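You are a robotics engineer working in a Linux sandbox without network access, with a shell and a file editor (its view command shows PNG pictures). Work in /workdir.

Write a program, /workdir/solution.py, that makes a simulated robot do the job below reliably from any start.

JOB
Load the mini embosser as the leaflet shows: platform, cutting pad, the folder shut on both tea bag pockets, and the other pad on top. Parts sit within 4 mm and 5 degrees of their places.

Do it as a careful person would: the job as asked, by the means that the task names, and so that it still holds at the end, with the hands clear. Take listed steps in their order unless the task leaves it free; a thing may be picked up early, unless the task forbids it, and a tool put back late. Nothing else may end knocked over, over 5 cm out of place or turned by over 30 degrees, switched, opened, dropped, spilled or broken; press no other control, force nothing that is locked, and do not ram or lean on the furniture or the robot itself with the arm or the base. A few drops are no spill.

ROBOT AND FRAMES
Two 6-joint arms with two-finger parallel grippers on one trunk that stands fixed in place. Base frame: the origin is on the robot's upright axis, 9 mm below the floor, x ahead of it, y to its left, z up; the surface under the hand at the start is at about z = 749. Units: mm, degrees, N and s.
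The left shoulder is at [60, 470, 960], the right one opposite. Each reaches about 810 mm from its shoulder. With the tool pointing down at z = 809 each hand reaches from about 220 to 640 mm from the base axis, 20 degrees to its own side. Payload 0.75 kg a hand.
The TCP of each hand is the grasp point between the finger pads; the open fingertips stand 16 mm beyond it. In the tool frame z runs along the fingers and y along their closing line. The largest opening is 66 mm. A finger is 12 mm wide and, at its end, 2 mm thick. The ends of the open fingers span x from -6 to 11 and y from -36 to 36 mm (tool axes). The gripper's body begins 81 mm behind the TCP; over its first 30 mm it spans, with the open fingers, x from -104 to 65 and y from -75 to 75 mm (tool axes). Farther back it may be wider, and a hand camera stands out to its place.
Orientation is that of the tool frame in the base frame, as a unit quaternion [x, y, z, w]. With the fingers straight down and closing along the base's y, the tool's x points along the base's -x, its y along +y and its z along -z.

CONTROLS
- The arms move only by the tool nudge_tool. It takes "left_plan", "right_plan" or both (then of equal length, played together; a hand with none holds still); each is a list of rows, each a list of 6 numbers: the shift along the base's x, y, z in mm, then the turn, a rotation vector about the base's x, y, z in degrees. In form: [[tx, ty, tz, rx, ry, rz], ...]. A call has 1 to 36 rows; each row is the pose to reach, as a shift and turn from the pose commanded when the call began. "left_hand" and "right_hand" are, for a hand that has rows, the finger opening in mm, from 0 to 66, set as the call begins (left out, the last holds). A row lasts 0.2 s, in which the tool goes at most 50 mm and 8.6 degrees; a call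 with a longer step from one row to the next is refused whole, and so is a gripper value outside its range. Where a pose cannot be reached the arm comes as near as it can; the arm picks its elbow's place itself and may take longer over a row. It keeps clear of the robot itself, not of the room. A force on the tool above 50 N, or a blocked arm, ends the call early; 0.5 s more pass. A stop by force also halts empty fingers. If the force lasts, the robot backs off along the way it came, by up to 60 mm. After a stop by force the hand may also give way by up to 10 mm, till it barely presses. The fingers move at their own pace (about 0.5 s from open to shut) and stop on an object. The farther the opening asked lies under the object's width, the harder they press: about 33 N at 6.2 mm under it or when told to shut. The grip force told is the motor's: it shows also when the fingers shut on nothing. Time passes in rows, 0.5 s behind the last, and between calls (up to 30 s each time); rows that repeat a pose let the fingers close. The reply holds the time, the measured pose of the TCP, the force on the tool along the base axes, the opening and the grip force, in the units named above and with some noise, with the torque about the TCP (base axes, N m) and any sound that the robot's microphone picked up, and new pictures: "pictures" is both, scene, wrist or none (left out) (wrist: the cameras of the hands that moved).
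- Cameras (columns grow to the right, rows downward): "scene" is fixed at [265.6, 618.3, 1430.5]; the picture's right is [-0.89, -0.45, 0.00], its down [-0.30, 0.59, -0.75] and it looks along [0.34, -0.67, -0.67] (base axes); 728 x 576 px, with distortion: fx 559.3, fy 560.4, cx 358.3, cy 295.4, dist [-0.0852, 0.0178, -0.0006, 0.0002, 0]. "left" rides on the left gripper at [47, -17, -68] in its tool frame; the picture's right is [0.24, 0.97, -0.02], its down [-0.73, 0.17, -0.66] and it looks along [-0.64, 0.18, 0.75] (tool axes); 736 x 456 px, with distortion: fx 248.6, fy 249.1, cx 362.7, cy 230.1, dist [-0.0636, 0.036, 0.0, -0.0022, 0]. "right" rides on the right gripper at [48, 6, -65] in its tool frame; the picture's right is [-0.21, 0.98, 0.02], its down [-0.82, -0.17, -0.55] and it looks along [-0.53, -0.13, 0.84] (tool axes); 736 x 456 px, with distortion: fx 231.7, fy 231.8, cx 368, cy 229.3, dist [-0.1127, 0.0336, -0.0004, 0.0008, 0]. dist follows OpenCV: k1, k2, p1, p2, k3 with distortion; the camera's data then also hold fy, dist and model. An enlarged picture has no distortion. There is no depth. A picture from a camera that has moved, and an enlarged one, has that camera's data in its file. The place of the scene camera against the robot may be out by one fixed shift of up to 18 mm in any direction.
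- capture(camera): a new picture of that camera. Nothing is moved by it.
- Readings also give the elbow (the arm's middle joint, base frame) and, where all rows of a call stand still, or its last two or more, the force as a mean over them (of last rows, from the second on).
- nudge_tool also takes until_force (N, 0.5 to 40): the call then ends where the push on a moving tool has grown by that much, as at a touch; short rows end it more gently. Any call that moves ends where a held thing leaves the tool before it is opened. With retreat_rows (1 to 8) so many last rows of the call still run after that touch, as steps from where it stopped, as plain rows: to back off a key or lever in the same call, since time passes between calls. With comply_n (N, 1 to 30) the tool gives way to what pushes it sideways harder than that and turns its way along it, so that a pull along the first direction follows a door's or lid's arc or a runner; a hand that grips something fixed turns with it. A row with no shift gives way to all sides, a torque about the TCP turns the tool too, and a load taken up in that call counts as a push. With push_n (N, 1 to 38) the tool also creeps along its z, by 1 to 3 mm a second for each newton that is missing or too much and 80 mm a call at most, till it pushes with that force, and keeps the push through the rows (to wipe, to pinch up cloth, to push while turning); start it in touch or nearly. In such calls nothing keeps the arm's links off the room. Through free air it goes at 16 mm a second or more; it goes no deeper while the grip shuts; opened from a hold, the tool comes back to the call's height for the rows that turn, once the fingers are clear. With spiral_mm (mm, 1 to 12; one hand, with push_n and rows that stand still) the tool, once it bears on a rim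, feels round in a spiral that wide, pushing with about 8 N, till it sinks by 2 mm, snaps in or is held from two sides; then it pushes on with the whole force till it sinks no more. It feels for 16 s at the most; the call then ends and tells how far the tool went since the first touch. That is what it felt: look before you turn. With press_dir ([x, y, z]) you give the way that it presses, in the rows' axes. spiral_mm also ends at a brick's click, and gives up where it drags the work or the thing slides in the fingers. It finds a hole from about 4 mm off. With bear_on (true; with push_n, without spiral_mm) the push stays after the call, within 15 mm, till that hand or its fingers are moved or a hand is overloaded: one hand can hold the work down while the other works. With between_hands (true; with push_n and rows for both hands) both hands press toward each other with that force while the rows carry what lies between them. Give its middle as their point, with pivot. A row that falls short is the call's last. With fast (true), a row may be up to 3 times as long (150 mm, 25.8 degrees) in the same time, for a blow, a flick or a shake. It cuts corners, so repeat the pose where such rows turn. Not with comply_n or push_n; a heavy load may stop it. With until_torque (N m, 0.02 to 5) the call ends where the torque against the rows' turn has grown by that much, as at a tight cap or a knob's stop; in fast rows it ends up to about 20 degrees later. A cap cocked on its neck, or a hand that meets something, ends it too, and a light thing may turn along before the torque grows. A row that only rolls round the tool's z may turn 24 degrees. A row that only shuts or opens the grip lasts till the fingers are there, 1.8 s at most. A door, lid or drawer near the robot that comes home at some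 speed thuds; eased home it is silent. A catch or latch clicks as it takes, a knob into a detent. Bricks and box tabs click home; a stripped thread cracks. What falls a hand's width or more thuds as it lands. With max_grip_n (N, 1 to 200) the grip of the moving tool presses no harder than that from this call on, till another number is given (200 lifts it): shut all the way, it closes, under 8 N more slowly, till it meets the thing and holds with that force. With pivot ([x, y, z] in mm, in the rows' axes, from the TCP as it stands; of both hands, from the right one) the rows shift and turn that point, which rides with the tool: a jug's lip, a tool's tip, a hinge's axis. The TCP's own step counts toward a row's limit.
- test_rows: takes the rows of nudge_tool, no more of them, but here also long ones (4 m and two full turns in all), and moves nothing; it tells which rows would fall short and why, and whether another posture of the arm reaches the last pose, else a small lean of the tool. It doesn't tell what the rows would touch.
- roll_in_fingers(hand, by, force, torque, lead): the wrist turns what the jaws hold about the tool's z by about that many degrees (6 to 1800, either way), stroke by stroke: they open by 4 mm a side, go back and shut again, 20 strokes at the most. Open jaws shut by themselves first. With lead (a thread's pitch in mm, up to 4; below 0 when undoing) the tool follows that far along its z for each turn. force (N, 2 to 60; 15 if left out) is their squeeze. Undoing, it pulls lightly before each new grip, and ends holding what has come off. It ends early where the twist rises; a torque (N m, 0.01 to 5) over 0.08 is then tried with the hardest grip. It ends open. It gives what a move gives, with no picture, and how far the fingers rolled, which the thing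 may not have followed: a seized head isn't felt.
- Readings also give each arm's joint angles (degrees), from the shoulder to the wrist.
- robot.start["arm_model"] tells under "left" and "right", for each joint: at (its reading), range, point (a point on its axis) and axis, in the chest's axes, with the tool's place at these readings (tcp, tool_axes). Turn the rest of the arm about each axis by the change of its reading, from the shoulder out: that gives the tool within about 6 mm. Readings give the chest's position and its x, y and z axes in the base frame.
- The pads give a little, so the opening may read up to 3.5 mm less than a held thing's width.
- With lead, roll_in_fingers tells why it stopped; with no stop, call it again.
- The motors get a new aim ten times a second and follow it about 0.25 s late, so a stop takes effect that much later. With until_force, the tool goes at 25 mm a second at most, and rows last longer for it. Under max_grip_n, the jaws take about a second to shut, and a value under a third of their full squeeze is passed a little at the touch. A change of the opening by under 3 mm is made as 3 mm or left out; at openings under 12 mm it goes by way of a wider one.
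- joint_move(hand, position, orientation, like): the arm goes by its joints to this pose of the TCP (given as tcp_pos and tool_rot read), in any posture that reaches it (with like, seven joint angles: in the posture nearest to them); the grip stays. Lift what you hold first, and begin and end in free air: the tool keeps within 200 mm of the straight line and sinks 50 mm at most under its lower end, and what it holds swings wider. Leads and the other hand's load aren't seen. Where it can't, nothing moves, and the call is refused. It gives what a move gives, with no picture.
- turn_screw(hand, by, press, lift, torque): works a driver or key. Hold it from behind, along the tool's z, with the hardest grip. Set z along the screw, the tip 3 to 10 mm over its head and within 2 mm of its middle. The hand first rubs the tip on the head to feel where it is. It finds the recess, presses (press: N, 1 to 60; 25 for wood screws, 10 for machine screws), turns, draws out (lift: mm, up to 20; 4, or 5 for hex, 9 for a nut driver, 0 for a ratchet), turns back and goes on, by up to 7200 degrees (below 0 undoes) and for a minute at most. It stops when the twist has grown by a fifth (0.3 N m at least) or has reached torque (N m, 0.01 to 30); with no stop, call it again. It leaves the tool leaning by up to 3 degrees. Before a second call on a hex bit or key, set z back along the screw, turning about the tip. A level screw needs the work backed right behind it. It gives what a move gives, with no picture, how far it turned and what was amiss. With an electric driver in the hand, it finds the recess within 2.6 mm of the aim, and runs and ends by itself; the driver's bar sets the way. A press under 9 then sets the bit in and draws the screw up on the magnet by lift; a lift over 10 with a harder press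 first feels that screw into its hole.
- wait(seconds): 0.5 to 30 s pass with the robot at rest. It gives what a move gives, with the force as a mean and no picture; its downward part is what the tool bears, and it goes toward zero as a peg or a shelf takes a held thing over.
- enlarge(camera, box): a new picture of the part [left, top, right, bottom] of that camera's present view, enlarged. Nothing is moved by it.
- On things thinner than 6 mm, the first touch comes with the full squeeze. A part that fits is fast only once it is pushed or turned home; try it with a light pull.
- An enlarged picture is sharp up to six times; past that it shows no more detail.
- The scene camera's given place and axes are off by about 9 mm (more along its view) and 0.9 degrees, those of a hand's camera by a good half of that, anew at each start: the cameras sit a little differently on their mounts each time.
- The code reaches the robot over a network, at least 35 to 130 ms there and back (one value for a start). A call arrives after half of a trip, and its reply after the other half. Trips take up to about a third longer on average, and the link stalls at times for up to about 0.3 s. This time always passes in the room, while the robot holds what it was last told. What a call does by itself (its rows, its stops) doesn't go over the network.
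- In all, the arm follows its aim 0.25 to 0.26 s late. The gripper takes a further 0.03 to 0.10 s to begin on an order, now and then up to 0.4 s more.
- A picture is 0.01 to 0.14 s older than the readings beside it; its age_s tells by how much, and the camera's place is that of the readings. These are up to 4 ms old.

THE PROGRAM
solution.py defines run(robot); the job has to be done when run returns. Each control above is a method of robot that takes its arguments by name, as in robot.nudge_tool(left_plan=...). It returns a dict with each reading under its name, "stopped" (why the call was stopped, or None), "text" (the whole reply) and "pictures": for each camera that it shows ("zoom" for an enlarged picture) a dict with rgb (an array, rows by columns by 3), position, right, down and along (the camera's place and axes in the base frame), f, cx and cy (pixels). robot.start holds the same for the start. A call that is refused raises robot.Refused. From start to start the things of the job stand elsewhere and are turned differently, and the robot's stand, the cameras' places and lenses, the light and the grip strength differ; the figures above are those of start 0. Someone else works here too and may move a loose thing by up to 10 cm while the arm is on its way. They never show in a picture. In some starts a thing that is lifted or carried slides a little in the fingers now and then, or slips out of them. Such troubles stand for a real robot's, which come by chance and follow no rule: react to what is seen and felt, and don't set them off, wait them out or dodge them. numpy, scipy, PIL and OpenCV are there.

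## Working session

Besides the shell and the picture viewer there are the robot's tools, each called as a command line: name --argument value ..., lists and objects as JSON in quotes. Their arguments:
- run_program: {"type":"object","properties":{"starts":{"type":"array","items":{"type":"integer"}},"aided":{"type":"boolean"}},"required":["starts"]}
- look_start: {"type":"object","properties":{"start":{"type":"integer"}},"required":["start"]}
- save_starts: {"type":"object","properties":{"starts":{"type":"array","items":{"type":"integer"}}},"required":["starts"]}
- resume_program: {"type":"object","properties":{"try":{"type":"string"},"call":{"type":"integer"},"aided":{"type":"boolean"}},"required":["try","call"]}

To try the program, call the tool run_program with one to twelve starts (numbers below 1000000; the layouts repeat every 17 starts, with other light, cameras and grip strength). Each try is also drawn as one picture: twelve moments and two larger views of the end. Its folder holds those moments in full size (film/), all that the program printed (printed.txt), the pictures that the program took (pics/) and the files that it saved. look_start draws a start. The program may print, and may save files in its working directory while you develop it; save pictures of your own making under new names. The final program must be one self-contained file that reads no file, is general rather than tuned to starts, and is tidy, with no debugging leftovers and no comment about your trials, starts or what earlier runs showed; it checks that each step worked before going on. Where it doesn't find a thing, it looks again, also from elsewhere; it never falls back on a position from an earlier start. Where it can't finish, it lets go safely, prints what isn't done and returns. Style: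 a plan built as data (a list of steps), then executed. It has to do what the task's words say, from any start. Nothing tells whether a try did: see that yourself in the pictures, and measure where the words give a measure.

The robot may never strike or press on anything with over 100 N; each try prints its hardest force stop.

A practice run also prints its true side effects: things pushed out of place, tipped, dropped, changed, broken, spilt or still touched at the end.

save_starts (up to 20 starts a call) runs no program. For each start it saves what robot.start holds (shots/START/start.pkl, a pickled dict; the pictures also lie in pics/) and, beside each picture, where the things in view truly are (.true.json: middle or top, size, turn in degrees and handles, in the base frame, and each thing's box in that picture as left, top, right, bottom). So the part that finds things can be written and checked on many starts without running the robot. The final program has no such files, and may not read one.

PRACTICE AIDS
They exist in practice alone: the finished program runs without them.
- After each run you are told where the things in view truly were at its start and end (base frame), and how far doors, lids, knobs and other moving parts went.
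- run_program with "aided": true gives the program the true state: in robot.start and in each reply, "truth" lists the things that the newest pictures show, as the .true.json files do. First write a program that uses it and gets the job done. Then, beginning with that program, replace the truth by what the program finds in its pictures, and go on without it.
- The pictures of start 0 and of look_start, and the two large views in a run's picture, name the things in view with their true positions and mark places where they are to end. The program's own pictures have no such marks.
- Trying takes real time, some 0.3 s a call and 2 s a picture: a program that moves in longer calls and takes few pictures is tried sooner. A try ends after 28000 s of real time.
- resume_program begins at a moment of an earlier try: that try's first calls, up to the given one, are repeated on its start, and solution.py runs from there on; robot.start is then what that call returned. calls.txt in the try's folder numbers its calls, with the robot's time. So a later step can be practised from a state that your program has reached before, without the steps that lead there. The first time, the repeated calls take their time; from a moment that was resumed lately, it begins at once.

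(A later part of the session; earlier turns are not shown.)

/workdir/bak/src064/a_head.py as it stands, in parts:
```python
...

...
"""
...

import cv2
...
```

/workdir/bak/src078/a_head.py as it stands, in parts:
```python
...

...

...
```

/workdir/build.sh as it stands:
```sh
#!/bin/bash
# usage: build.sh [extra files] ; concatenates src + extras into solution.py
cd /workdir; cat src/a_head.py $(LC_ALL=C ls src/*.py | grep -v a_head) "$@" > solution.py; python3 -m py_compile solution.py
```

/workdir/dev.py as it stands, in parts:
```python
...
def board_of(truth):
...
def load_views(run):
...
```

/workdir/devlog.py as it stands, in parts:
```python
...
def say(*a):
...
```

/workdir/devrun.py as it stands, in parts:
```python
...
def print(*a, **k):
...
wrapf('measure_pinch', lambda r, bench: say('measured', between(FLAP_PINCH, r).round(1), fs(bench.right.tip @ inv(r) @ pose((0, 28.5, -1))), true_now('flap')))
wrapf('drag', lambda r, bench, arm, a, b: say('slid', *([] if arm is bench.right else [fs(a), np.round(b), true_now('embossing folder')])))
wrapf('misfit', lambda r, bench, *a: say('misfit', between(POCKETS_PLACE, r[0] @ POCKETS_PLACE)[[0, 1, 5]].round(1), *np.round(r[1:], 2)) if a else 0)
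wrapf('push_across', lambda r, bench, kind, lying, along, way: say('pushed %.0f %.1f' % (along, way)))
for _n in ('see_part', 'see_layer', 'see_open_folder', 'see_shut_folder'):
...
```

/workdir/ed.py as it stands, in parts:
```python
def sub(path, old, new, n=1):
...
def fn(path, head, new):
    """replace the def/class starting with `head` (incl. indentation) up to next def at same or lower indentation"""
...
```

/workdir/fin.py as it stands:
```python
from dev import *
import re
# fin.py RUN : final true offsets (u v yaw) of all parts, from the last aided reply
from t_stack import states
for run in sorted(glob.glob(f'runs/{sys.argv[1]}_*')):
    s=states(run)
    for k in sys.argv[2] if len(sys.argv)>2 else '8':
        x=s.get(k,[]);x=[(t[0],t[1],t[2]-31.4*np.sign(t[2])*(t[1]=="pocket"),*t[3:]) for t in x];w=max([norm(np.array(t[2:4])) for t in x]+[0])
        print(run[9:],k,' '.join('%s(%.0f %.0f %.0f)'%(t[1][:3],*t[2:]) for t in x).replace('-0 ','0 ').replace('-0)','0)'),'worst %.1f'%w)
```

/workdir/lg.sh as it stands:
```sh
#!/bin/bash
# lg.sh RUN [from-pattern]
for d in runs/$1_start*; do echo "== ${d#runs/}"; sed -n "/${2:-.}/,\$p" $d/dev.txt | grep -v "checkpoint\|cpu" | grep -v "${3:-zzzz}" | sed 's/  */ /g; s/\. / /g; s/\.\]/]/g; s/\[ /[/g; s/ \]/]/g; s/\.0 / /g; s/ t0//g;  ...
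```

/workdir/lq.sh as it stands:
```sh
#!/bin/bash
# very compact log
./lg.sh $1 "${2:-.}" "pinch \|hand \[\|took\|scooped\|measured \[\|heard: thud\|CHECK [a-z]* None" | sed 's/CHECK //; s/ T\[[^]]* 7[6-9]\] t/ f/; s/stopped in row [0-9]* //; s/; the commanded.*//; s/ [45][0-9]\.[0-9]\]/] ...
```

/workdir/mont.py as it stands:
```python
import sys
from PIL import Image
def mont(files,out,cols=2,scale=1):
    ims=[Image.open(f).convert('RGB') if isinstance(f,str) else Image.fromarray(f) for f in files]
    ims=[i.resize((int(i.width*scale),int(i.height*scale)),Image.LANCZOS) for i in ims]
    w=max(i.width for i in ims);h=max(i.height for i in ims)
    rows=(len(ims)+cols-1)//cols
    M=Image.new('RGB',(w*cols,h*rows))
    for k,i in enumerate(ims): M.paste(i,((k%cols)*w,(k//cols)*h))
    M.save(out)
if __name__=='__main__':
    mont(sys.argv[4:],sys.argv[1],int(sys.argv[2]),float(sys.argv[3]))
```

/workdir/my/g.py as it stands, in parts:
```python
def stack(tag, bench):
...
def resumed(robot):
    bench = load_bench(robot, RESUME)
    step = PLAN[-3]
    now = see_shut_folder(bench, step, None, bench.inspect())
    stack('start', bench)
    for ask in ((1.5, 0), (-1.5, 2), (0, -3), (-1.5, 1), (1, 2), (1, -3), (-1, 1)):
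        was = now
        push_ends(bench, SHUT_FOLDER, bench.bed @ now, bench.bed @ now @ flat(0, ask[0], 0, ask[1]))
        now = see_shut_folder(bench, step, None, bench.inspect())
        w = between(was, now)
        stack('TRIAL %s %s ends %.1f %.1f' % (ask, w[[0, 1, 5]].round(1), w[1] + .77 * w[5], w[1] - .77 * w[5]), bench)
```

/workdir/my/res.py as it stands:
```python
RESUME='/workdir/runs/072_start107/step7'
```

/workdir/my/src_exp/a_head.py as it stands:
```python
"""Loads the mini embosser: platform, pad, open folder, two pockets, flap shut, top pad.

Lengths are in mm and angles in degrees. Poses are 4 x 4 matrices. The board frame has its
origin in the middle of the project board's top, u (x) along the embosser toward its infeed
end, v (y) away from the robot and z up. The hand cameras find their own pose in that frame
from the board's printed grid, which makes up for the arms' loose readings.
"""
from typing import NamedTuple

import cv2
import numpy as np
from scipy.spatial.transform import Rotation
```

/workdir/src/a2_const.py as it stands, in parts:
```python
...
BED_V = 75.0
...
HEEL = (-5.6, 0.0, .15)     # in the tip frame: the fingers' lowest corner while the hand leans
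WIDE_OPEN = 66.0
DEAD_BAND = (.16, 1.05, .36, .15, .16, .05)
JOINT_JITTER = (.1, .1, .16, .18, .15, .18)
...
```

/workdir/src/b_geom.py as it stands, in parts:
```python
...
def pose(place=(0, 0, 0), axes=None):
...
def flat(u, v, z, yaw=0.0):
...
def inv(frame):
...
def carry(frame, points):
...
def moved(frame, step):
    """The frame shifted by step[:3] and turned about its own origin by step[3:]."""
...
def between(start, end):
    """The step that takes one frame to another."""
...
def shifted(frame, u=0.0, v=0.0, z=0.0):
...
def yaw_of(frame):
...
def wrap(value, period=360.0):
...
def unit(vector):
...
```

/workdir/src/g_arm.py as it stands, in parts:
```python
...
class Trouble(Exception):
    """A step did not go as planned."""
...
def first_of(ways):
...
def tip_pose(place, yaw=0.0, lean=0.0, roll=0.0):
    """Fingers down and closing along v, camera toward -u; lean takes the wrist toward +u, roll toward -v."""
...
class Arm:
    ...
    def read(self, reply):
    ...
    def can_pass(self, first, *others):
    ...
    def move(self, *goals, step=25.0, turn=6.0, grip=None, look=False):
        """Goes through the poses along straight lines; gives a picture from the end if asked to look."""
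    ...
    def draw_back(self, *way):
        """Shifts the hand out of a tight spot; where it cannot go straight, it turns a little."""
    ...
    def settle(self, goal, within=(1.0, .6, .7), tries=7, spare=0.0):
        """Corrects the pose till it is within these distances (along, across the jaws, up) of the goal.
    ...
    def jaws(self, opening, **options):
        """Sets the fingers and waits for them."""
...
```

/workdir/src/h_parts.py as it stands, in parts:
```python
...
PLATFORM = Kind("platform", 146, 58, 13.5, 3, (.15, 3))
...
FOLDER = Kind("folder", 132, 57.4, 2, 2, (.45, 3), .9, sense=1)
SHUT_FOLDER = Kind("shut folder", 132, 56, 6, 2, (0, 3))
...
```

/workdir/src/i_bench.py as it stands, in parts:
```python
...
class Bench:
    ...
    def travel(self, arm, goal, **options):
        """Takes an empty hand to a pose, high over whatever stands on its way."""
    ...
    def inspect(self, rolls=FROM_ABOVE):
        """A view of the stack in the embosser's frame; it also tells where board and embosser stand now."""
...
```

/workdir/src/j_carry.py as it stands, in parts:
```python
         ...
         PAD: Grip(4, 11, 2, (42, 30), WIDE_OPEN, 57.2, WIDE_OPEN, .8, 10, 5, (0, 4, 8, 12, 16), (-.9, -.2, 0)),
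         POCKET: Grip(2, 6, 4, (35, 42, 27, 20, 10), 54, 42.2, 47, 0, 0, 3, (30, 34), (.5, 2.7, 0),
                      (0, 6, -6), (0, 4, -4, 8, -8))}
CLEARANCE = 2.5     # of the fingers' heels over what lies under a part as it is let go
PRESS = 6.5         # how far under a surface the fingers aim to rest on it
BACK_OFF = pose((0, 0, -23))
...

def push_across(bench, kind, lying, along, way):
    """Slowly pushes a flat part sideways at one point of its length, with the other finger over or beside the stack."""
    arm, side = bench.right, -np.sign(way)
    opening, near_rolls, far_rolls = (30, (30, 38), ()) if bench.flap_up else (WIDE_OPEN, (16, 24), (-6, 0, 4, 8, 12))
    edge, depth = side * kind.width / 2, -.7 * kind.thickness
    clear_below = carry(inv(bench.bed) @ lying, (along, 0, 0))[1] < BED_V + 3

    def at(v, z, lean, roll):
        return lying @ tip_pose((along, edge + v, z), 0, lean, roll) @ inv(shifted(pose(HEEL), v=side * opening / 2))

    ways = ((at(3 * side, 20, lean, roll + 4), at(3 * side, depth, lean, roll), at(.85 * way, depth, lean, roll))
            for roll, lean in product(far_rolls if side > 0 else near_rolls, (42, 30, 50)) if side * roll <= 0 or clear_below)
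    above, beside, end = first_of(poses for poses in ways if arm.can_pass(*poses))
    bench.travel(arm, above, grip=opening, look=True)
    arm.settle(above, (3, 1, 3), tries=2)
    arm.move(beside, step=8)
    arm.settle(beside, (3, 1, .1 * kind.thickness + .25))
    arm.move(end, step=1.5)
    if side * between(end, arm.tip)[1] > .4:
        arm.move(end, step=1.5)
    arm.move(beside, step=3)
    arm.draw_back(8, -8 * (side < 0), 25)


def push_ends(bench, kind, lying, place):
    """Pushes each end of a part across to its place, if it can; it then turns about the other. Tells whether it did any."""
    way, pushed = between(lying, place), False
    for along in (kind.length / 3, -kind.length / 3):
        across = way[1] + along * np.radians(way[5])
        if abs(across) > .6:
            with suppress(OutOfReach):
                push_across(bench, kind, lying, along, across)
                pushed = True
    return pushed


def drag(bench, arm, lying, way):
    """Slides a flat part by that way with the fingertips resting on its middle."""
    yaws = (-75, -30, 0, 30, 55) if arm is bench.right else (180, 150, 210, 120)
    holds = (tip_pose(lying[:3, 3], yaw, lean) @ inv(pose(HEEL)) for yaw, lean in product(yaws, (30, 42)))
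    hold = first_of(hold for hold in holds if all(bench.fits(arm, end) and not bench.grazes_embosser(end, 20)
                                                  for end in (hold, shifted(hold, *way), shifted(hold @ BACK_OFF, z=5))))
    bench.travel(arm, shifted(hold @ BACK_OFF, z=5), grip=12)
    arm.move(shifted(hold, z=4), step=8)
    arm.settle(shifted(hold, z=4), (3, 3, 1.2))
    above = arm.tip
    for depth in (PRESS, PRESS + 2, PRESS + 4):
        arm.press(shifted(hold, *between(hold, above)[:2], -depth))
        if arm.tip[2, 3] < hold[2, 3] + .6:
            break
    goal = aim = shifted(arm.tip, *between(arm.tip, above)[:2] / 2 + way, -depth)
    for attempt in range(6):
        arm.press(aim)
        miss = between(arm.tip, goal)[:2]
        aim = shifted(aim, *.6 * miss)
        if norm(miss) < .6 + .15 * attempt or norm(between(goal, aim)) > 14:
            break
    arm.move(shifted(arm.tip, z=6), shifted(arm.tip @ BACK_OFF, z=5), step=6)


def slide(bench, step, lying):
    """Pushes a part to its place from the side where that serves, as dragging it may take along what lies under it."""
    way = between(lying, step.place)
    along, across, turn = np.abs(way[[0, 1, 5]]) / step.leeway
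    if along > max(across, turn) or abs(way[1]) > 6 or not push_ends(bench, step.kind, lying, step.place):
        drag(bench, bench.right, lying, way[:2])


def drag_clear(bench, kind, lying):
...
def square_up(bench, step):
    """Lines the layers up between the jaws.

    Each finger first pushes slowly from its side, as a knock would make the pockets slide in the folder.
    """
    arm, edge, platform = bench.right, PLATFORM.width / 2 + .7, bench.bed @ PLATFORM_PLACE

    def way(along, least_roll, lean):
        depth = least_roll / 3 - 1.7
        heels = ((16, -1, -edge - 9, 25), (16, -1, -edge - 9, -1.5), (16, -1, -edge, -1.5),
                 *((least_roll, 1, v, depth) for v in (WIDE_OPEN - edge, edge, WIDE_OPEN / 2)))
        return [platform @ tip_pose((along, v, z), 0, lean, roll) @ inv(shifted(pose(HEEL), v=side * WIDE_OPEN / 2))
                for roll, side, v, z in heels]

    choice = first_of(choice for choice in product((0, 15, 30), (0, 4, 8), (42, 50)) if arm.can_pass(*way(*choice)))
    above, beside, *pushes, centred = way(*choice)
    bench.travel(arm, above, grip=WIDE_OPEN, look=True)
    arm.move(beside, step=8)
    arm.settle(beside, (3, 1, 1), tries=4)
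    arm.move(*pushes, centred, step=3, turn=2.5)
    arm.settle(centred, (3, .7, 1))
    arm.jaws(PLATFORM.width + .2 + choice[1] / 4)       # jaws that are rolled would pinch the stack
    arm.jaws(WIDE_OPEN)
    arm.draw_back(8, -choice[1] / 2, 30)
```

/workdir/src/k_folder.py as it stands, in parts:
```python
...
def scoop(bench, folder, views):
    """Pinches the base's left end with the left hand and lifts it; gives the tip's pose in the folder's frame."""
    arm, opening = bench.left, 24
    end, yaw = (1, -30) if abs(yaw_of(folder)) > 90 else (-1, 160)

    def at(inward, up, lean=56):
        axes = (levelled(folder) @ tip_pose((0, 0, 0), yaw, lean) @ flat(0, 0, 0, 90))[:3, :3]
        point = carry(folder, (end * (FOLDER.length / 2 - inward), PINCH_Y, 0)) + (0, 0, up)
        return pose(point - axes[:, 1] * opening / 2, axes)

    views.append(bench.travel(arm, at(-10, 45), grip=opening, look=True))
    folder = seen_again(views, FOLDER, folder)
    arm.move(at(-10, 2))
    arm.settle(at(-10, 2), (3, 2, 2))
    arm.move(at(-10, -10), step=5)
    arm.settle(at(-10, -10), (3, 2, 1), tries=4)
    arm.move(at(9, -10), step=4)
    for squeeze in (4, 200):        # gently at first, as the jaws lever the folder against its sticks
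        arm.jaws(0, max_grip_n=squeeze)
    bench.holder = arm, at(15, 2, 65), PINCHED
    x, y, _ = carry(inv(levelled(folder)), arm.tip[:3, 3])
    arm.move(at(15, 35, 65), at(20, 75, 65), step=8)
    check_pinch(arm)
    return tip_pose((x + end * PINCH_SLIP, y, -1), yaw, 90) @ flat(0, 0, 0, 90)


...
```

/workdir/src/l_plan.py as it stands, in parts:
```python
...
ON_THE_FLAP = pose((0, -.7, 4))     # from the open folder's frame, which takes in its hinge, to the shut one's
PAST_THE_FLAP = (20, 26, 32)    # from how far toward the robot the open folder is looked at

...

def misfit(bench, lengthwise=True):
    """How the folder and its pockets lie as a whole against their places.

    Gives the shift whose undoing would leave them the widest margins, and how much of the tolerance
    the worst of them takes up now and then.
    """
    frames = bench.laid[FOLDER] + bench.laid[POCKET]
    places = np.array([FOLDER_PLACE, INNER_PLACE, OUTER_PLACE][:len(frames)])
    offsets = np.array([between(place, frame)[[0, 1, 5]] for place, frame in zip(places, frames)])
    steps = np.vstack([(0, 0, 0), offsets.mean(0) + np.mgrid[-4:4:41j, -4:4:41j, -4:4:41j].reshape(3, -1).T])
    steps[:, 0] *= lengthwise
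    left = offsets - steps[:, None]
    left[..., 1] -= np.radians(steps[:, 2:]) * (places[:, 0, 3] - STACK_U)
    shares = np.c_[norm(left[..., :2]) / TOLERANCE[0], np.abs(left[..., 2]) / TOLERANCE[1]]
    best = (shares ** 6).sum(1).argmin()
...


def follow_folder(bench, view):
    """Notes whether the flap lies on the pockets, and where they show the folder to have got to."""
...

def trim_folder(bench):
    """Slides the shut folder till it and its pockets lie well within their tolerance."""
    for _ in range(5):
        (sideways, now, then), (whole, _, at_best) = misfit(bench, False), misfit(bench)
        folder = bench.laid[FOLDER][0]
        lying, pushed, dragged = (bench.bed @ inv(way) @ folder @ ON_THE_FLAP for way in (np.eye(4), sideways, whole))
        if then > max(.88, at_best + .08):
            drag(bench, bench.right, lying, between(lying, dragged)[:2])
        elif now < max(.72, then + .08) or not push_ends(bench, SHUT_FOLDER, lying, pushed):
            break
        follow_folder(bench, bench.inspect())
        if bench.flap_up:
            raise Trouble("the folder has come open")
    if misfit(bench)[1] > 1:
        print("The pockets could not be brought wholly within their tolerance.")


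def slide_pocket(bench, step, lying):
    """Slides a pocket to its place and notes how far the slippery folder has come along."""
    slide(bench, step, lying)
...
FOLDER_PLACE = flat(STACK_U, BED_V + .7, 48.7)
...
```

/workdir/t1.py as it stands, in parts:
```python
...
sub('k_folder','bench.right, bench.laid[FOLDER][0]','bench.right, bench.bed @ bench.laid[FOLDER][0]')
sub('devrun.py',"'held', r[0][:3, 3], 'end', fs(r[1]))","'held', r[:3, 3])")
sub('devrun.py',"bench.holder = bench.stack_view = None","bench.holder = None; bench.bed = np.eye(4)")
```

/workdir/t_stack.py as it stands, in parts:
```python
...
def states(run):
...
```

run_program --starts '[100,109]' --aided true

```text
start 100: the program ran to its end; ended at 696 s after 292 calls; force stops 0; side effects: none; picture: runs/083_start100/film.png
truly, at the start (base frame, mm): mini platform middle [622.0, -311.0, 757.0], turned -168.0 degrees; mini cutting pad middle [475.0, -256.0, 762.0], turned -90.0 degrees; mini embossing folder middle [347.0, 195.0, 763.0], turned 106.0 degrees; small tea bag pocket middle [358.0, 37.0, 761.0], turned -84.0 degrees; small tea bag pocket middle [356.0, -52.0, 759.0], turned -75.0 degrees; mini cutting pad middle [372.0, -258.0, 762.0], turned -88.0 degrees; mini folder flap middle [293.0, 179.0, 763.0], turned to 180.0 degrees (shut 0.0, open 180.0); grey project board middle [469.0, -36.0, 750.0], turned -89.0 degrees; mini crank middle [522.0, 56.0, 816.0], turned to -0.0 degrees (shut 0.0, open 360.0); mini embosser middle [543.0, 27.0, 799.0], turned -89.0 degrees
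truly, at the end (base frame, mm): mini platform middle [545.0, -50.0, 787.0], turned -89.0 degrees; mini cutting pad middle [544.0, -49.0, 795.0], turned -89.0 degrees; mini embossing folder middle [540.0, -48.0, 798.0], turned -89.0 degrees; small tea bag pocket middle [542.0, -19.0, 800.0], turned -92.0 degrees; small tea bag pocket middle [544.0, -78.0, 800.0], turned -90.0 degrees; mini cutting pad middle [544.0, -50.0, 804.0], turned -89.0 degrees; mini folder flap middle [540.0, -48.0, 801.0], turned to -0.0 degrees (shut 0.0, open 180.0); grey project board middle [469.0, -36.0, 750.0], turned -89.0 degrees; mini crank middle [522.0, 56.0, 816.0], turned to -0.4 degrees (shut 0.0, open 360.0); mini embosser middle [543.0, 27.0, 799.0], turned -89.0 degrees; leaflet middle [773.0, -14.0, 871.0], turned -80.0 degrees
truly, parts that move: mini folder flap turns from 0 (shut) to 180 (open) degrees: 180 at the start, -0 to 180 on the way, -0 at the end; mini crank turns from 0 (shut) to 360 (open) degrees: -0 at the start, -0.4 to -0 on the way, -0.4 at the end; mini roller turns from 0 (shut) to 360 (open) degrees: -0 at the start, -0.4 to -0 on the way, -0.4 at the end

start 109: the program ran to its end; ended at 562 s after 253 calls; force stops 0; side effects: none; picture: runs/083_start109/film.png
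truly, at the start (base frame, mm): mini platform middle [566.0, -318.0, 758.0], turned 80.0 degrees; mini cutting pad middle [480.0, -308.0, 763.0], turned -93.0 degrees; mini embossing folder middle [379.0, 147.0, 765.0], turned 91.0 degrees; small tea bag pocket middle [378.0, -9.0, 762.0], turned -87.0 degrees; small tea bag pocket middle [374.0, -124.0, 762.0], turned -95.0 degrees; mini cutting pad middle [377.0, -304.0, 763.0], turned -91.0 degrees; mini folder flap middle [322.0, 147.0, 765.0], turned to 180.0 degrees (shut 0.0, open 180.0); mini crank middle [543.0, 2.0, 818.0], turned to -0.0 degrees (shut 0.0, open 360.0); mini embosser middle [563.0, -28.0, 800.0], turned -92.0 degrees; mini roller middle [563.0, -6.0, 771.0], turned to -0.0 degrees (shut 0.0, open 360.0); grey project board middle [485.0, -88.0, 751.0], turned -92.0 degrees
truly, at the end (base frame, mm): mini platform middle [559.0, -106.0, 788.0], turned -92.0 degrees; mini cutting pad middle [559.0, -106.0, 796.0], turned -92.0 degrees; mini embossing folder middle [558.0, -105.0, 799.0], turned -93.0 degrees; small tea bag pocket middle [561.0, -73.0, 801.0], turned -91.0 degrees; small tea bag pocket middle [560.0, -136.0, 801.0], turned -91.0 degrees; mini cutting pad middle [560.0, -108.0, 805.0], turned -92.0 degrees; mini folder flap middle [558.0, -105.0, 803.0], turned to -0.0 degrees (shut 0.0, open 180.0); grey project board middle [485.0, -88.0, 751.0], turned -92.0 degrees; mini crank middle [543.0, 2.0, 818.0], turned to -0.2 degrees (shut 0.0, open 360.0); mini embosser middle [563.0, -28.0, 800.0], turned -92.0 degrees; mini roller middle [563.0, -6.0, 771.0], turned to -0.2 degrees (shut 0.0, open 360.0)
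truly, parts that move: mini folder flap turns from 0 (shut) to 180 (open) degrees: 180 at the start, -0 to 180 on the way, -0 at the end; mini crank turns from 0 (shut) to 360 (open) degrees: -0 at the start, -0.2 to -0 on the way, -0.2 at the end; mini roller turns from 0 (shut) to 360 (open) degrees: -0 at the start, -0.2 to -0 on the way, -0.2 at the end
```

```bash
cd /workdir && ./lq.sh 083; python3 fin.py 083 8; grep "took pocket" runs/083*/dev.txt | cut -c1-190
```

```text
== 083_start100|[28] slid [-232.6 -127.1 15] -164.9 [-12] T[-245 -86 13] -165 |[44] slid|[95] platform [15.2 75.9] -0.1 T[15 76] 0 |[117] pad [14 75.5] 0 T[15 75] 0 |[163] folder [16.3 75.2] -0.4 T[15 75] -1 f 90.7 |[183] pocket [-14.1 75.9] -3.9 T[-14 75] -4 f 90.7 |[204] pocket [45.3 75.7] -1.5 T[45 75] -2 f 90.7 |[216] shut folder [17.3 78.5] -0.4 T[16 78] -1 |[229] shut folder [17.7 77.5] 1.1 T[17 76] 0 |[229] misfit [0 3 -0.2] 1.21 0.92|[244] slid|[248] misfit [0 2.2 -0] 0.93 0.69|[253] pushed 44 -2.2|[263] pushed -44 -2.2|[265] misfit [0 0.7 0.7] 0.89 0.82|[291] pad [15.5 75.5] 0.8 T[15 75] 0 T[13 71] 0 |
== 083_start109|[27] slid [-231.6 -123.7 14.1] -177.1 [-8] T[-239 -87 14] -176 |[75] platform [14.8 75.6] -0 T[15 76] 0 |[98] pad [14 75] 0 T[15 75] 0 |[145] folder [15 74.1] 0 T[15 74] 0 f 90.7 |[173] pocket [-16.4 74.7] 1.5 T[-17 74] 1 f 90.7 |[194] pocket [46.1 77] 1.6 T[45 77] 1 f 90.7 |[207] shut folder [15 74.9] 0 T[14 75] 0 |[220] shut folder [15 74.4] 0 T[15 75] 0 |[220] misfit [0 0.8 1.6] 0.75 0.35|[228] pushed 44 -2.1|[230] misfit [0 -0.2 0.9] 0.44 0.38|[252] pad [16.5 75.5] 0 T[17 76] 0 T[14 74] -1 |
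start100 8 pla(0 1 0) pad(-1 0 0) fol(-3 -4 0) poc(0 -2 -3) poc(-4 -1 -1) pad(0 0 0) worst 5.0
start109 8 pla(1 -1 0) pad(1 -1 0) fol(0 -2 -1) poc(-1 0 1) poc(-1 1 1) pad(3 0 0) worst 2.6
runs/083_start100/dev.txt:[173] took pocket [ -96.2 -115.1    9. ] 20.8 t15 TRUE[ -98. -115.   16.] 20.0 t17  open 42.1 0.3 held [-1.69  0.   -2.6 ]
runs/083_start100/dev.txt:[194] took pocket [  14.4 -112.8    8.3] 13.8 t14 TRUE[  11. -111.   14.] 13.0 t14  open 42.1 0.6 held [-3.61  0.   -2.58]
runs/083_start109/dev.txt:[159] took pocket [-106.3 -107.2    6.6] -11.5 t13 TRUE[-108. -107.   13.] -12.0 t12  open 42.0 0.3 held [-3.41  0.   -0.91]
runs/083_start109/dev.txt:[182] took pocket [  40.2 -109.6    9.5] -3.2 t0 TRUE[  38. -111.   14.] -3.0 t1  open 42.0 0.9 held [-2.23  0.   -3.51]
```

```bash
cd /workdir && cat > t_g3.py <<'EOF'
from dev import *
V,d=load_views(sys.argv[1]);a,b=map(int,sys.argv[2:4]);B=inv(board_of(d['start']['truth']));last=None
for c,n,r in d['replies']:
    if a<=c<=b and 'right_tcp_pos' in r:
        s=sorted([(round(carry(B,t['centre'])[2])+.001*carry(B,t['centre'])[0],'%s(%.0f %.0f %s)'%(t['name'].split()[-1][:3],*(carry(B,t['centre'])[:2]-(15,75)),round(wrap(t['yaw']-yaw_of(inv(B)),180)) if 'yaw' in t else t.get('now'))) for t in r['truth'] if any(k in t['name'] for k in('pad','pocket','folder')) and carry(B,t['centre'])[2]>40])
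        s=[x[1] for x in s]
        if s!=last: print(c,carry(B,r['right_tcp_pos']).round()-(15,75,0),r['right_opening'],*s)
        last=s
EOF
python3 t_g3.py 083_start100 204 292
```

```text
204 [ 32.  -2. 129.] 65.9 pad(0 -0 0) fol(0 -0 -1) poc(-29 0 -4) poc(30 0 -2) fla(1 30 90.7)
211 [-12. -23.  77.] 15.9 pad(0 -0 0) fol(0 -0 0) poc(-29 1 -4) poc(30 1 -2) fla(0 1 14.1)
212 [-11. -22.  79.] 15.9 pad(0 -0 0) fol(2 2 0) poc(-28 4 -4) poc(31 3 -2) fla(2 4 15.6)
213 [-12. -39.  79.] 15.9 pad(0 -0 0) fol(1 3 -1) poc(-28 4 -5) poc(31 4 -2) fla(1 3 -0.0)
221 [10. -1. 53.] 65.9 pad(0 -0 0) fol(1 3 -1) poc(-28 5 -4) poc(31 5 -2) fla(1 3 -0.0)
225 [10. -1. 55.] 58.1 pad(0 -0 0) fol(2 1 0) poc(-28 3 -3) poc(31 4 -1) fla(2 1 -0.0)
238 [ 9.  2. 65.] 11.9 pad(0 -0 0) fol(1 3 0) poc(-29 4 -3) poc(30 5 -1) fla(1 3 -0.0)
239 [ 7.  3. 65.] 11.9 pad(0 1 0) fol(-1 4 0) poc(-31 5 -3) poc(29 7 -1) fla(-1 4 -0.0)
240 [ 6. -3. 65.] 11.9 pad(0 -0 0) fol(-2 -2 0) poc(-31 0 -3) poc(28 1 -1) fla(-2 -2 -0.0)
241 [ 6. -3. 65.] 11.9 pad(0 -0 0) fol(-2 -2 0) poc(-31 -1 -3) poc(28 1 -1) fla(-2 -2 -0.0)
242 [ 6. -3. 65.] 11.9 pad(0 -0 0) fol(-2 -2 0) poc(-31 0 -3) poc(28 1 -1) fla(-2 -2 -0.0)
243 [ 6. -3. 65.] 11.9 pad(0 1 0) fol(-2 -2 0) poc(28 1 -1) poc(-31 0 -3) fla(-2 -2 -0.0)
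244 [  9. -13.  90.] 11.9 pad(0 1 0) fol(-1 -1 0) poc(-31 0 -3) poc(28 2 -1) fla(-1 -1 -0.0)
251 [54. -5. 63.] 65.9 pad(0 -0 0) fol(-1 -2 -1) poc(-31 0 -4) poc(28 1 -2) fla(-1 -2 -0.0)
252 [52.  0. 65.] 65.9 pad(-1 -0 0) fol(-2 -2 -1) poc(-32 0 -4) poc(28 1 -2) fla(-2 -2 -0.0)
261 [-33.  -6.  64.] 65.9 pad(-1 -0 0) fol(-2 -2 0) poc(-31 -1 -3) poc(28 1 -1) fla(-2 -2 -0.0)
262 [-33.  -1.  64.] 65.9 pad(-1 -0 0) fol(-2 -3 0) poc(-31 -1 -3) poc(28 0 -1) fla(-2 -3 -0.0)
280 [  38. -104.   86.] 57.8 pad(-1 -0 0) fol(-2 -3 0) poc(-31 -1 -3) poc(28 0 -1) fla(-2 -3 -0.0) pad(27 -103 0)
281 [20.  1. 85.] 57.8 pad(-1 -0 0) fol(-2 -3 0) poc(-31 -1 -3) poc(28 0 -1) fla(-2 -3 -0.0) pad(7 2 0)
282 [13. -1. 75.] 57.8 pad(-1 -0 0) fol(-2 -3 0) poc(-31 -1 -3) poc(28 0 -1) fla(-2 -3 -0.0) pad(0 -0 0)
284 [13.  0. 67.] 57.8 pad(-1 -0 0) fol(-2 -3 0) poc(-31 -1 -3) poc(28 0 -1) fla(-2 -3 -0.0) pad(0 1 0)
285 [13. -2. 65.] 57.8 pad(-1 -0 0) fol(-2 -3 0) poc(-31 -1 -3) poc(28 0 -1) fla(-2 -3 -0.0) pad(1 -0 0)
286 [13. -2. 65.] 57.8 pad(-1 -0 0) fol(-2 -4 0) poc(-31 -2 -3) poc(28 -1 -1) fla(-2 -4 -0.0) pad(1 -1 0)
287 [13. -1. 68.] 57.8 pad(-1 -0 0) fol(-2 -4 0) poc(-31 -2 -3) poc(28 -1 -1) fla(-2 -4 -0.0) pad(1 -0 0)
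288 [13.  1. 71.] 65.9 pad(-1 -0 0) fol(-2 -4 0) poc(-31 -2 -3) poc(28 -1 -1) fla(-2 -4 -0.0) pad(0 -0 0)
```

```bash
cd /workdir && cat > t_g4.py <<'EOF'
from dev import *
import re
from t_stack import states
D={k:[] for k in('56','67','78','rel56','rel67','top','pad23')}
for p in sys.argv[1:]:
  for run in sorted(glob.glob(f'runs/{p}_*')):
    s=states(run)
    def g(k,n):
        x=[t[2:] for t in s.get(k,[]) if t[1]==n]
        return np.mean(x,0) if len(x)==(2 if n=='pocket' else 1) else None
    for a,b in('56','67','78'):
        x=[g(a,'folder'),g(b,'folder'),g(a,'pocket'),g(b,'pocket')]
        if any(y is None for y in x): continue
        D[a+b].append((x[1]-x[0]+2*(x[3]-x[2]))/3)
        if 'rel'+a+b in D: D['rel'+a+b].append(x[3]-x[2]-x[1]+x[0])
    if '8' in s: D['top'].append(s['8'][-1][2:])
for k,x in D.items():
    if x: x=np.array(x);print(k,len(x),'mean',x.mean(0).round(1),'sd',x.std(0).round(1),'max',np.abs(x).max(0).round(1))
EOF
python3 t_g4.py 059 060 064 072 082 083
```

```text
56 45 mean [-0.2  1.2 -0.5] sd [0.8 1.1 0.7] max [3.  3.6 2. ]
67 45 mean [-0.2 -0.3  0. ] sd [0.7 0.9 0.7] max [2.3 3.7 3.3]
78 44 mean [-0.2  0.   0.1] sd [0.6 1.3 0.5] max [3.4 4.9 2. ]
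rel56 45 mean [ 0.1  0.1 -0.1] sd [0.4 0.5 0.5] max [1. 1. 1.]
rel67 45 mean [0.  0.1 0. ] sd [0.4 0.5 0.3] max [1.5 1.5 1. ]
top 44 mean [-0.4 -0.1 -0.1] sd [1.1 0.8 0.5] max [2.6 1.7 3. ]
```

```bash
cd /workdir && sed -i "s|        if 'rel'+a+b in D|        if a=='7' and np.abs(D[a+b][-1]).max()>.9: print(run[5:],D[a+b][-1].round(1))\n        if 'rel'+a+b in D|" t_g4.py && python3 t_g4.py 059 060 064 072
```

```text
059_start53 [ 0.2 -1.   0.3]
059_start55 [0.1 3.  0. ]
059_start57 [ 0.2 -2.   0. ]
059_start60 [0.6 1.1 0. ]
059_start61 [-0.6  2.1  1. ]
059_start62 [-0.1  1.   0. ]
059_start63 [0.1 1.  0. ]
060_start67 [-0.3  1.3  0. ]
060_start68 [-0.6  2.  -1. ]
060_start69 [ 0.4 -1.   0. ]
060_start71 [-0.3  1.3 -0.7]
060_start73 [ 0.1 -2.   1. ]
060_start75 [-0.1  1.7 -0.3]
064_start76 [-0.3  1.7  0. ]
064_start77 [-0.2 -1.7  0.7]
064_start80 [ 0.2 -1.   0.7]
064_start90 [ 0.  -1.3  0.7]
064_start99 [-0.2 -1.4  0.3]
56 42 mean [-0.3  1.1 -0.5] sd [0.8 1.1 0.7] max [3.  3.3 2. ]
67 42 mean [-0.2 -0.2 -0. ] sd [0.7 0.9 0.7] max [2.3 3.7 3.3]
78 41 mean [-0.1  0.2  0.1] sd [0.2 1.1 0.4] max [0.6 3.  1. ]
rel56 42 mean [ 0.1  0.1 -0.1] sd [0.4 0.5 0.5] max [1. 1. 1.]
rel67 42 mean [ 0.  0. -0.] sd [0.4 0.5 0.3] max [1.5 1.5 1. ]
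top 41 mean [-0.5 -0.1 -0.1] sd [1.  0.8 0.5] max [2.5 1.7 3. ]
```

```bash
cd /workdir; cat > t_g5.py <<'EOF'
from dev import *
import re
for run in sys.argv[1:]:
    d=pickle.load(open(f'runs/{run}/views.pkl','rb'));B=inv(board_of(d['start']['truth']))
    a=int(re.findall(r'\[(\d+)\] took cutting',open(f'runs/{run}/dev.txt').read())[-1]);out=[];v0=None
    for c,n,r in d['replies']:
        if c>a and n=='nudge_tool':
            p=[carry(B,t['centre'])[1] for t in r['truth'] if ('pocket' in t['name'] or 'folder' in t['name'])]
            tcp=carry(B,r['right_tcp_pos'])
            pad=max([carry(B,t['centre']) for t in r['truth'] if 'pad' in t['name']],key=lambda x:x[2],default=[0,0,0])
            if len(p)==4 and tcp[1]>40:
                v0=v0 or np.mean(p);out.append('%s[%.0f %.0f]%.1f'%('O'*(r['right_opening']>62),pad[1]-75,pad[2],np.mean(p)-v0))
    print(run[4:],*out[:9])
EOF
python3 t_g5.py 059_start55 059_start57 059_start61 060_start68 060_start73 060_start75 064_start76 064_start77 064_start90 064_start99 060_start71 060_start67
```

```text
start55 [1 76]0.0 [-0 68]0.0 [-0 62]0.0 [-0 61]0.0 O[-0 54]0.0 O[-0 54]0.0 O[-0 54]0.0 O[-0 54]0.0 O[-0 54]0.0
start57 [1 73]0.0 [-0 63]0.0 [-0 56]0.0 O[-0 54]0.0 O[-0 54]0.0 O[-0 54]0.0 O[-0 54]0.0 O[-0 54]0.0 O[-0 54]0.0
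start61 [-2 89]0.0 [-1 79]0.0 [-1 71]0.0 [-2 73]0.0 O[0 54]-0.2 O[0 54]-0.2 O[0 54]-0.2 O[0 54]-0.2 O[0 54]-0.2
start68 [2 63]0.0 [1 63]0.0 [1 63]0.0 [-1 56]0.0 [0 56]0.0 O[0 54]0.0 O[0 54]0.0 O[0 54]0.0 O[0 54]0.0
start73 [-1 76]0.0 [1 67]0.0 [1 66]0.0 [-1 65]0.0 [1 61]0.0 [-1 58]0.0 [-0 57]0.0 [1 58]0.0 [-0 59]0.0
start75 [-0 76]0.0 [-0 68]0.0 [1 61]0.0 [1 61]0.0 O[1 54]0.0 O[1 54]0.0 O[1 54]0.0 O[1 54]0.0 O[1 54]0.0
start76 [0 76]0.0 [1 69]0.0 [1 65]0.0 [-1 66]0.0 [-0 66]0.0 [2 65]0.0 [1 62]0.0 O[1 53]0.0 O[1 53]0.0
start77 [1 76]0.0 [1 68]0.0 [1 68]0.0 [-1 61]0.0 [1 61]0.0 [-1 61]0.0 [0 61]0.0 O[0 53]0.0 O[0 53]0.0
start90 [1 78]0.0 [-0 71]0.0 [2 62]0.0 [-1 62]0.0 [-0 61]0.0 O[-0 54]0.0 O[-0 54]0.0 O[-0 54]0.0 O[-0 54]0.0
start99 [1 75]0.0 [-0 70]0.0 [-1 59]0.2 [-0 59]0.2 [-1 58]0.1 [-2 59]-0.4 [2 63]-0.4 O[2 54]-0.4 O[2 54]-0.4
start71 [2 75]0.0 [0 68]0.0 [1 60]0.0 [0 59]0.0 [0 60]0.0 O[0 54]0.0 O[0 54]0.0 O[0 54]0.0 O[0 54]0.0
start67 [0 77]0.0 [1 66]0.0 [0 66]0.0 [-1 60]0.0 O[-1 54]0.0 O[-1 54]0.0 O[-1 54]0.0 O[-1 54]0.0 O[-1 54]0.0
```

```bash
cd /workdir; python3 - <<'EOF'
from ed import *
fn('j_', 'def push_across(', '''
def push(bench, kind, ways, opening):
    """Pushes a part slowly by its edge. Each way gives the tip's poses above the part, beside it and at the end."""
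    arm = bench.right
    above, beside, end = first_of(poses for poses in ways if arm.can_pass(*poses))
    bench.travel(arm, above, grip=opening, look=True)
    arm.settle(above, (2, 1, 3), tries=2)
    arm.move(beside, step=8)
    arm.settle(beside, (2, 1, .1 * kind.thickness + .25))
    arm.move(end, step=1.5)
    if between(arm.tip, end) @ unit(between(beside, end)) > .4:
        arm.move(end, step=1.5)
    arm.move(beside, step=3)
    arm.draw_back(8, 0, 25)


def push_across(bench, kind, lying, way, along):
    """Pushes a flat part sideways at one point of its length, with the other finger over or beside the stack."""
    side, depth = -np.sign(way), .7 * kind.thickness
    opening, near_rolls, far_rolls = (30, (30, 38), ()) if bench.flap_up else (WIDE_OPEN, (16, 24), (-6, 0, 4, 8, 12))
    other_is_clear = carry(inv(bench.bed) @ lying, (along, 0, 0))[1] < BED_V + 3

    def at(v, z, lean, roll):
        heel = lying @ tip_pose((along, side * kind.width / 2 + v, z), 0, lean, roll)
        return heel @ inv(shifted(pose(HEEL), v=side * opening / 2))

    ways = ((at(3 * side, 20, lean, roll + 4), at(3 * side, -depth, lean, roll), at(way, -depth, lean, roll))
            for roll, lean in product(far_rolls if side > 0 else near_rolls, (42, 30, 50))
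            if side * roll <= 0 or other_is_clear)
    push(bench, kind, ways, opening)


def push_inward(bench, kind, lying, way):
    """Pushes a flat part toward the housing with the slanting ends of the shut fingers."""
    depth = .7 * kind.thickness

    def at(u, z, lean, roll):
        return lying @ tip_pose((kind.length / 2 + depth / np.tan(np.radians(lean)) + u, 0, z), 0, lean, roll) @ inv(pose(HEEL))

    ways = ((at(4, 20, lean, roll + 4), at(4, -depth, lean, roll), at(way, -depth, lean, roll))
            for roll, lean in product((0, 6, 12), (42, 50)) if way < 0 and not bench.flap_up)
    push(bench, kind, ways, 0)


def push_home(bench, kind, lying, place):
    """Pushes a part to its place as far as pushes can; tells whether it made any.

    Pushed sideways a third of its length from the middle, it turns about the opposite point.
    """
    way, pushed = .85 * between(lying, place), False
    pushes = [(push_inward, way[0])]
    pushes += [(push_across, way[1] + along * np.radians(way[5]), along) for along in (kind.length / 3, -kind.length / 3)]
    for one_push, far, *where in pushes:
        if abs(far) > .55:
            with suppress(OutOfReach):
                one_push(bench, kind, lying, far, *where)
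                pushed = True
    return pushed
''')
fn('j_', 'def push_ends(', '')
fn('j_', 'def slide(', '''
def slide(bench, step, lying):
    """Pushes a part to its place by its edges where that serves, as dragging it may take along what lies under it."""
    way = between(lying, step.place)
    outward, across, turn = way[[0, 1, 5]] / step.leeway
    if outward > max(abs(across), abs(turn)) or abs(way[1]) > 6 or not push_home(bench, step.kind, lying, step.place):
        drag(bench, bench.right, lying, way[:2], LIGHTLY)
''')
sub('j_', "PRESS = 6.5         # how far under a surface the fingers aim to rest on it", "LIGHTLY, FIRMLY = 3.5, 6.5      # how far under a surface the fingers aim to rest on it")
sub('j_', "def drag(bench, arm, lying, way):", "def drag(bench, arm, lying, way, press=FIRMLY):")
sub('j_', "(PRESS, PRESS + 2, PRESS + 4)", "(press, press + 1.5, press + 3)")
sub('j_', '''    arm.jaws(PLATFORM.width + .2 + choice[1] / 4)       # jaws that are rolled would pinch the stack
    arm.jaws(WIDE_OPEN)''', '''    arm.jaws(PLATFORM.width + .2 + choice[1] / 4, max_grip_n=SOFT_GRIP)     # jaws that are rolled would pinch the stack
    arm.jaws(WIDE_OPEN, max_grip_n=FULL_GRIP)''')
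sub('k_', "for squeeze in (4, 200):        #", "for squeeze in (SOFT_GRIP, FULL_GRIP):      #")
sub('a2', "DEAD_BAND =", "SOFT_GRIP, FULL_GRIP = 4, 200       # limits of the squeeze; under the soft one the jaws close slowly\nDEAD_BAND =")
sub('j_', '(.5, 2.7, 0)', '(.3, 2.7, 0)')
sub('l_', 'def misfit(bench, lengthwise=True):', 'def misfit(bench, least_along=-np.inf):')
sub('l_', '    steps[:, 0] *= lengthwise\n', '    steps[:, 0] = steps[:, 0].clip(least_along)\n')
fn('l_', 'def trim_folder(', '''
def trim_folder(bench):
    """Slides the squared folder till it and its pockets lie well within their tolerance."""
    across = between(FOLDER_PLACE, bench.laid[FOLDER][0])[1]
    bench.laid[FOLDER] = [shifted(bench.laid[FOLDER][0], v=np.clip(across, -JAWS_PLAY, JAWS_PLAY) - across)]
    for _ in range(5):
        (by_pushes, now, then), (by_any_means, _, at_best) = misfit(bench, 0), misfit(bench)
        lying, pushed, dragged = (bench.bed @ inv(way) @ bench.laid[FOLDER][0] @ ON_THE_FLAP
                                  for way in (np.eye(4), by_pushes, by_any_means))
        if then > max(.9, at_best + .1):
            drag(bench, bench.right, lying, between(lying, dragged)[:2], LIGHTLY)
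        elif now < max(.7, then + .08) or not push_home(bench, SHUT_FOLDER, lying, pushed):
            break
        follow_folder(bench, bench.inspect())
        if bench.flap_up:
            raise Trouble("the folder has come open")
    if misfit(bench)[1] > 1:
        print("The pockets could not be brought wholly within their tolerance.")
''')
sub('l_', "PAST_THE_FLAP =", "JAWS_PLAY = 1.2     # that is left to the folder when the layers are squared up\nPAST_THE_FLAP =")
sub('devrun.py', "lying, along, way: say('pushed %.0f %.1f' % (along, way)))", "lying, way, along: say('pushed %.0f %.1f' % (along, way)))\nwrapf('push_inward', lambda r, bench, kind, lying, way: say('pushed in %.1f' % way))")
sub('devrun.py', "lambda r, bench, arm, a, b: say('slid'", "lambda r, bench, arm, a, b, *c: say('slid'")
import re
s=open('src/j_carry.py').read(); open('src/j_carry.py','w').write(re.sub(r'\n{4,}','\n\n\n',s))
sub('my/g.py', "for ask in ((1.5, 0), (-1.5, 2), (0, -3), (-1.5, 1), (1, 2), (1, -3), (-1, 1)):", "for ask in (-1.5, -1, 3, -2.5, 3, -1, -2):")
sub('my/g.py', "        push_ends(bench, SHUT_FOLDER, bench.bed @ now, bench.bed @ now @ flat(0, ask[0], 0, ask[1]))", "        slide(bench, step._replace(place=bench.bed @ shifted(now, ask)), bench.bed @ now)")
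EOF
./build.sh devlog.py devrun.py my/g.py my/res.py
```

```text
(no output)
```

resume_program --try "072_start107" --call 194 --aided true

```text
start 107: the program ran to its end; ended at 634 s after 68 calls; force stops 0; side effects: none; picture: runs/084_start107/film.png
truly, at the start (base frame, mm): mini platform middle [443.0, -326.0, 750.0], turned -95.0 degrees; mini cutting pad middle [364.0, -317.0, 754.0], turned -93.0 degrees; mini embossing folder middle [259.0, 142.0, 756.0], turned -92.0 degrees; small tea bag pocket middle [260.0, -19.0, 753.0], turned -87.0 degrees; small tea bag pocket middle [256.0, -133.0, 753.0], turned -95.0 degrees; mini cutting pad middle [261.0, -314.0, 754.0], turned -91.0 degrees; mini crank middle [425.0, -7.0, 809.0], turned to -0.0 degrees (shut 0.0, open 360.0); mini folder flap middle [316.0, 140.0, 756.0], turned to 180.0 degrees (shut 0.0, open 180.0); mini embosser middle [445.0, -37.0, 792.0], turned -92.0 degrees; mini roller middle [445.0, -14.0, 762.0], turned to -0.0 degrees (shut 0.0, open 360.0); grey project board middle [368.0, -97.0, 743.0], turned -92.0 degrees; leaflet middle [664.0, -144.0, 863.0], turned -90.0 degrees
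truly, at the end (base frame, mm): mini platform middle [443.0, -116.0, 780.0], turned -92.0 degrees; mini cutting pad middle [443.0, -114.0, 788.0], turned -92.0 degrees; mini embossing folder middle [440.0, -118.0, 790.0], turned -92.0 degrees; small tea bag pocket middle [441.0, -87.0, 792.0], turned -91.0 degrees; small tea bag pocket middle [439.0, -152.0, 792.0], turned -92.0 degrees; mini cutting pad middle [261.0, -314.0, 754.0], turned -91.0 degrees; mini folder flap middle [440.0, -118.0, 794.0], turned to -0.0 degrees (shut 0.0, open 180.0); mini embosser middle [445.0, -37.0, 792.0], turned -92.0 degrees; mini crank middle [425.0, -7.0, 809.0], turned to -0.2 degrees (shut 0.0, open 360.0); grey project board middle [368.0, -97.0, 743.0], turned -92.0 degrees; mini roller middle [445.0, -14.0, 762.0], turned to -0.2 degrees (shut 0.0, open 360.0); leaflet middle [664.0, -144.0, 863.0], turned -90.0 degrees
truly, parts that move: mini crank turns from 0 (shut) to 360 (open) degrees: -0 at the start, -0.2 to -0 on the way, -0.2 at the end; mini folder flap turns from 0 (shut) to 180 (open) degrees: 180 at the start, -0 to 180 on the way, -0 at the end; mini roller turns from 0 (shut) to 360 (open) degrees: -0 at the start, -0.2 to -0 on the way, -0.2 at the end
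```

```bash
cd /workdir && cut -c1-200 runs/084_start107/dev.txt | head -30
```

```text
[1] CHECK shut folder [14.1 73.9 52.7] -0.4 t0 TRUE[13. 74. 47.] 0.0 t0   
[1] start pad(-0.6 -0.5 0) poc(-32.6 -1.6 1) poc(32.5 -1.3 0)
[8] pushed in -1.3
[10] CHECK shut folder [14.1 73.9 52.7] -0.4 t0 TRUE[13. 73. 47.] 0.0 t0   
[10] TRIAL -1.5 [0. 0. 0.] ends 0.0 0.0 pad(-0.6 -0.5 0) poc(-32.6 -1.6 1) poc(32.5 -1.3 0)
[15] pushed in -0.8
[17] CHECK shut folder [13.6 73.9 52.7] -0.4 t0 TRUE[13. 73. 47.] 0.0 t0   
[17] TRIAL -1 [-0.5  0.   0. ] ends 0.0 0.0 pad(-0.6 -0.5 0) poc(-32.6 -1.6 1) poc(32.5 -1.3 0)
[28] slid
[32] CHECK shut folder [17.6 73.9 52.7] -0.4 t0 TRUE[16. 73. 47.] 0.0 t0   
[32] TRIAL 3 [4. 0. 0.] ends 0.0 0.0 pad(-0.6 -0.5 0) poc(-28.6 -1.4 1) poc(35.5 -1.2 0)
[38] pushed in -2.1
[40] CHECK shut folder [17.6 73.9 52.7] -0.4 t0 TRUE[16. 73. 47.] 0.0 t0   
[40] TRIAL -2.5 [0. 0. 0.] ends 0.0 0.0 pad(-0.6 -0.5 0) poc(-28.6 -1.4 1) poc(35.5 -2.2 0)
[50] slid
[54] CHECK shut folder [20.1 73.5 52.7] 0.4 t0 TRUE[18. 73. 47.] 0.0 t0   
[54] TRIAL 3 [ 2.5 -0.5  0.7] ends 0.1 -1.0 pad(-0.6 0.5 0) poc(-26.5 -2.4 1) poc(37.5 -2.1 0)
[59] pushed in -0.8
[61] CHECK shut folder [19.6 73.5 52.7] 0.4 t0 TRUE[18. 73. 47.] 0.0 t0   
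[61] TRIAL -1 [-0.5  0.   0. ] ends 0.0 0.0 pad(-0.6 0.5 0) poc(-26.5 -2.4 1) poc(37.5 -2.1 0)
[66] pushed in -1.7
[68] CHECK shut folder [19.1 73.4 52.7] -0.4 t0 TRUE[18. 73. 47.] 0.0 t0   
[68] TRIAL -2 [-0.5 -0.1 -0.7] ends -0.6 0.5 pad(-0.6 0.5 0) poc(-27.5 -2.4 1) poc(37.5 -2.1 0)
[68] cpu 14.999826557
```

```bash
cd /workdir && python3 - <<'EOF'
from ed import *
fn('j_', 'def push_home(', '''
def push_home(bench, kind, lying, place):
    """Pushes a part toward its place as far as pushes can; gives where the fingers have left it, or None.

    Pushed sideways a third of its length from the middle, it turns about the opposite point.
    """
    way, left = .85 * between(lying, place), None
    pushes = [(push_inward, (way[0],), way * (1, 0, 0, 0, 0, 0))]
    for along in (kind.length / 3, -kind.length / 3):
        far = way[1] + along * np.radians(way[5])
        pushes.append((push_across, (far, along), np.array([0, far / 2, 0, 0, 0, np.degrees(far / 2 / along)])))
    for one_push, (far, *where), effect in pushes:
        if abs(far) > .55:
            with suppress(OutOfReach):
                one_push(bench, kind, lying, far, *where)
                left = lying = moved(lying, effect)
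    return left
''')
sub('j_', "abs(way[1]) > 6 or not push_home(bench, step.kind, lying, step.place):", "abs(way[1]) > 6 or push_home(bench, step.kind, lying, step.place) is None:")
fn('l_', 'def trim_folder(', '''
def trim_folder(bench):
    """Slides the squared folder till it and its pockets lie well within their tolerance.

    The pockets show how it moves; the fingers that touch it tell better where its edges are.
    """
    across = between(FOLDER_PLACE, bench.laid[FOLDER][0])[1]
    bench.laid[FOLDER] = [shifted(bench.laid[FOLDER][0], v=np.clip(across, -JAWS_PLAY, JAWS_PLAY) - across)]
    for _ in range(5):
        (by_pushes, now, then), (by_any_means, _, at_best), left = misfit(bench, 0), misfit(bench), None
        lying, pushed, dragged = (bench.bed @ inv(way) @ bench.laid[FOLDER][0] @ ON_THE_FLAP
                                  for way in (np.eye(4), by_pushes, by_any_means))
        if then > max(.9, at_best + .1):
            drag(bench, bench.right, lying, between(lying, dragged)[:2], LIGHTLY)
        elif now < max(.7, then + .08) or (left := push_home(bench, SHUT_FOLDER, lying, pushed)) is None:
            break
        follow_folder(bench, bench.inspect())
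        if bench.flap_up:
            raise Trouble("the folder has come open")
        if left is not None:
            folder = bench.laid[FOLDER][0]
            bench.laid[FOLDER] = [moved(folder, .7 * between(folder, inv(bench.bed) @ left @ inv(ON_THE_FLAP)))]
    if misfit(bench)[1] > 1:
        print("The pockets could not be brought wholly within their tolerance.")
''')
EOF
./build.sh devlog.py devrun.py; python3 --version
```

```text
Python 3.13.15
```

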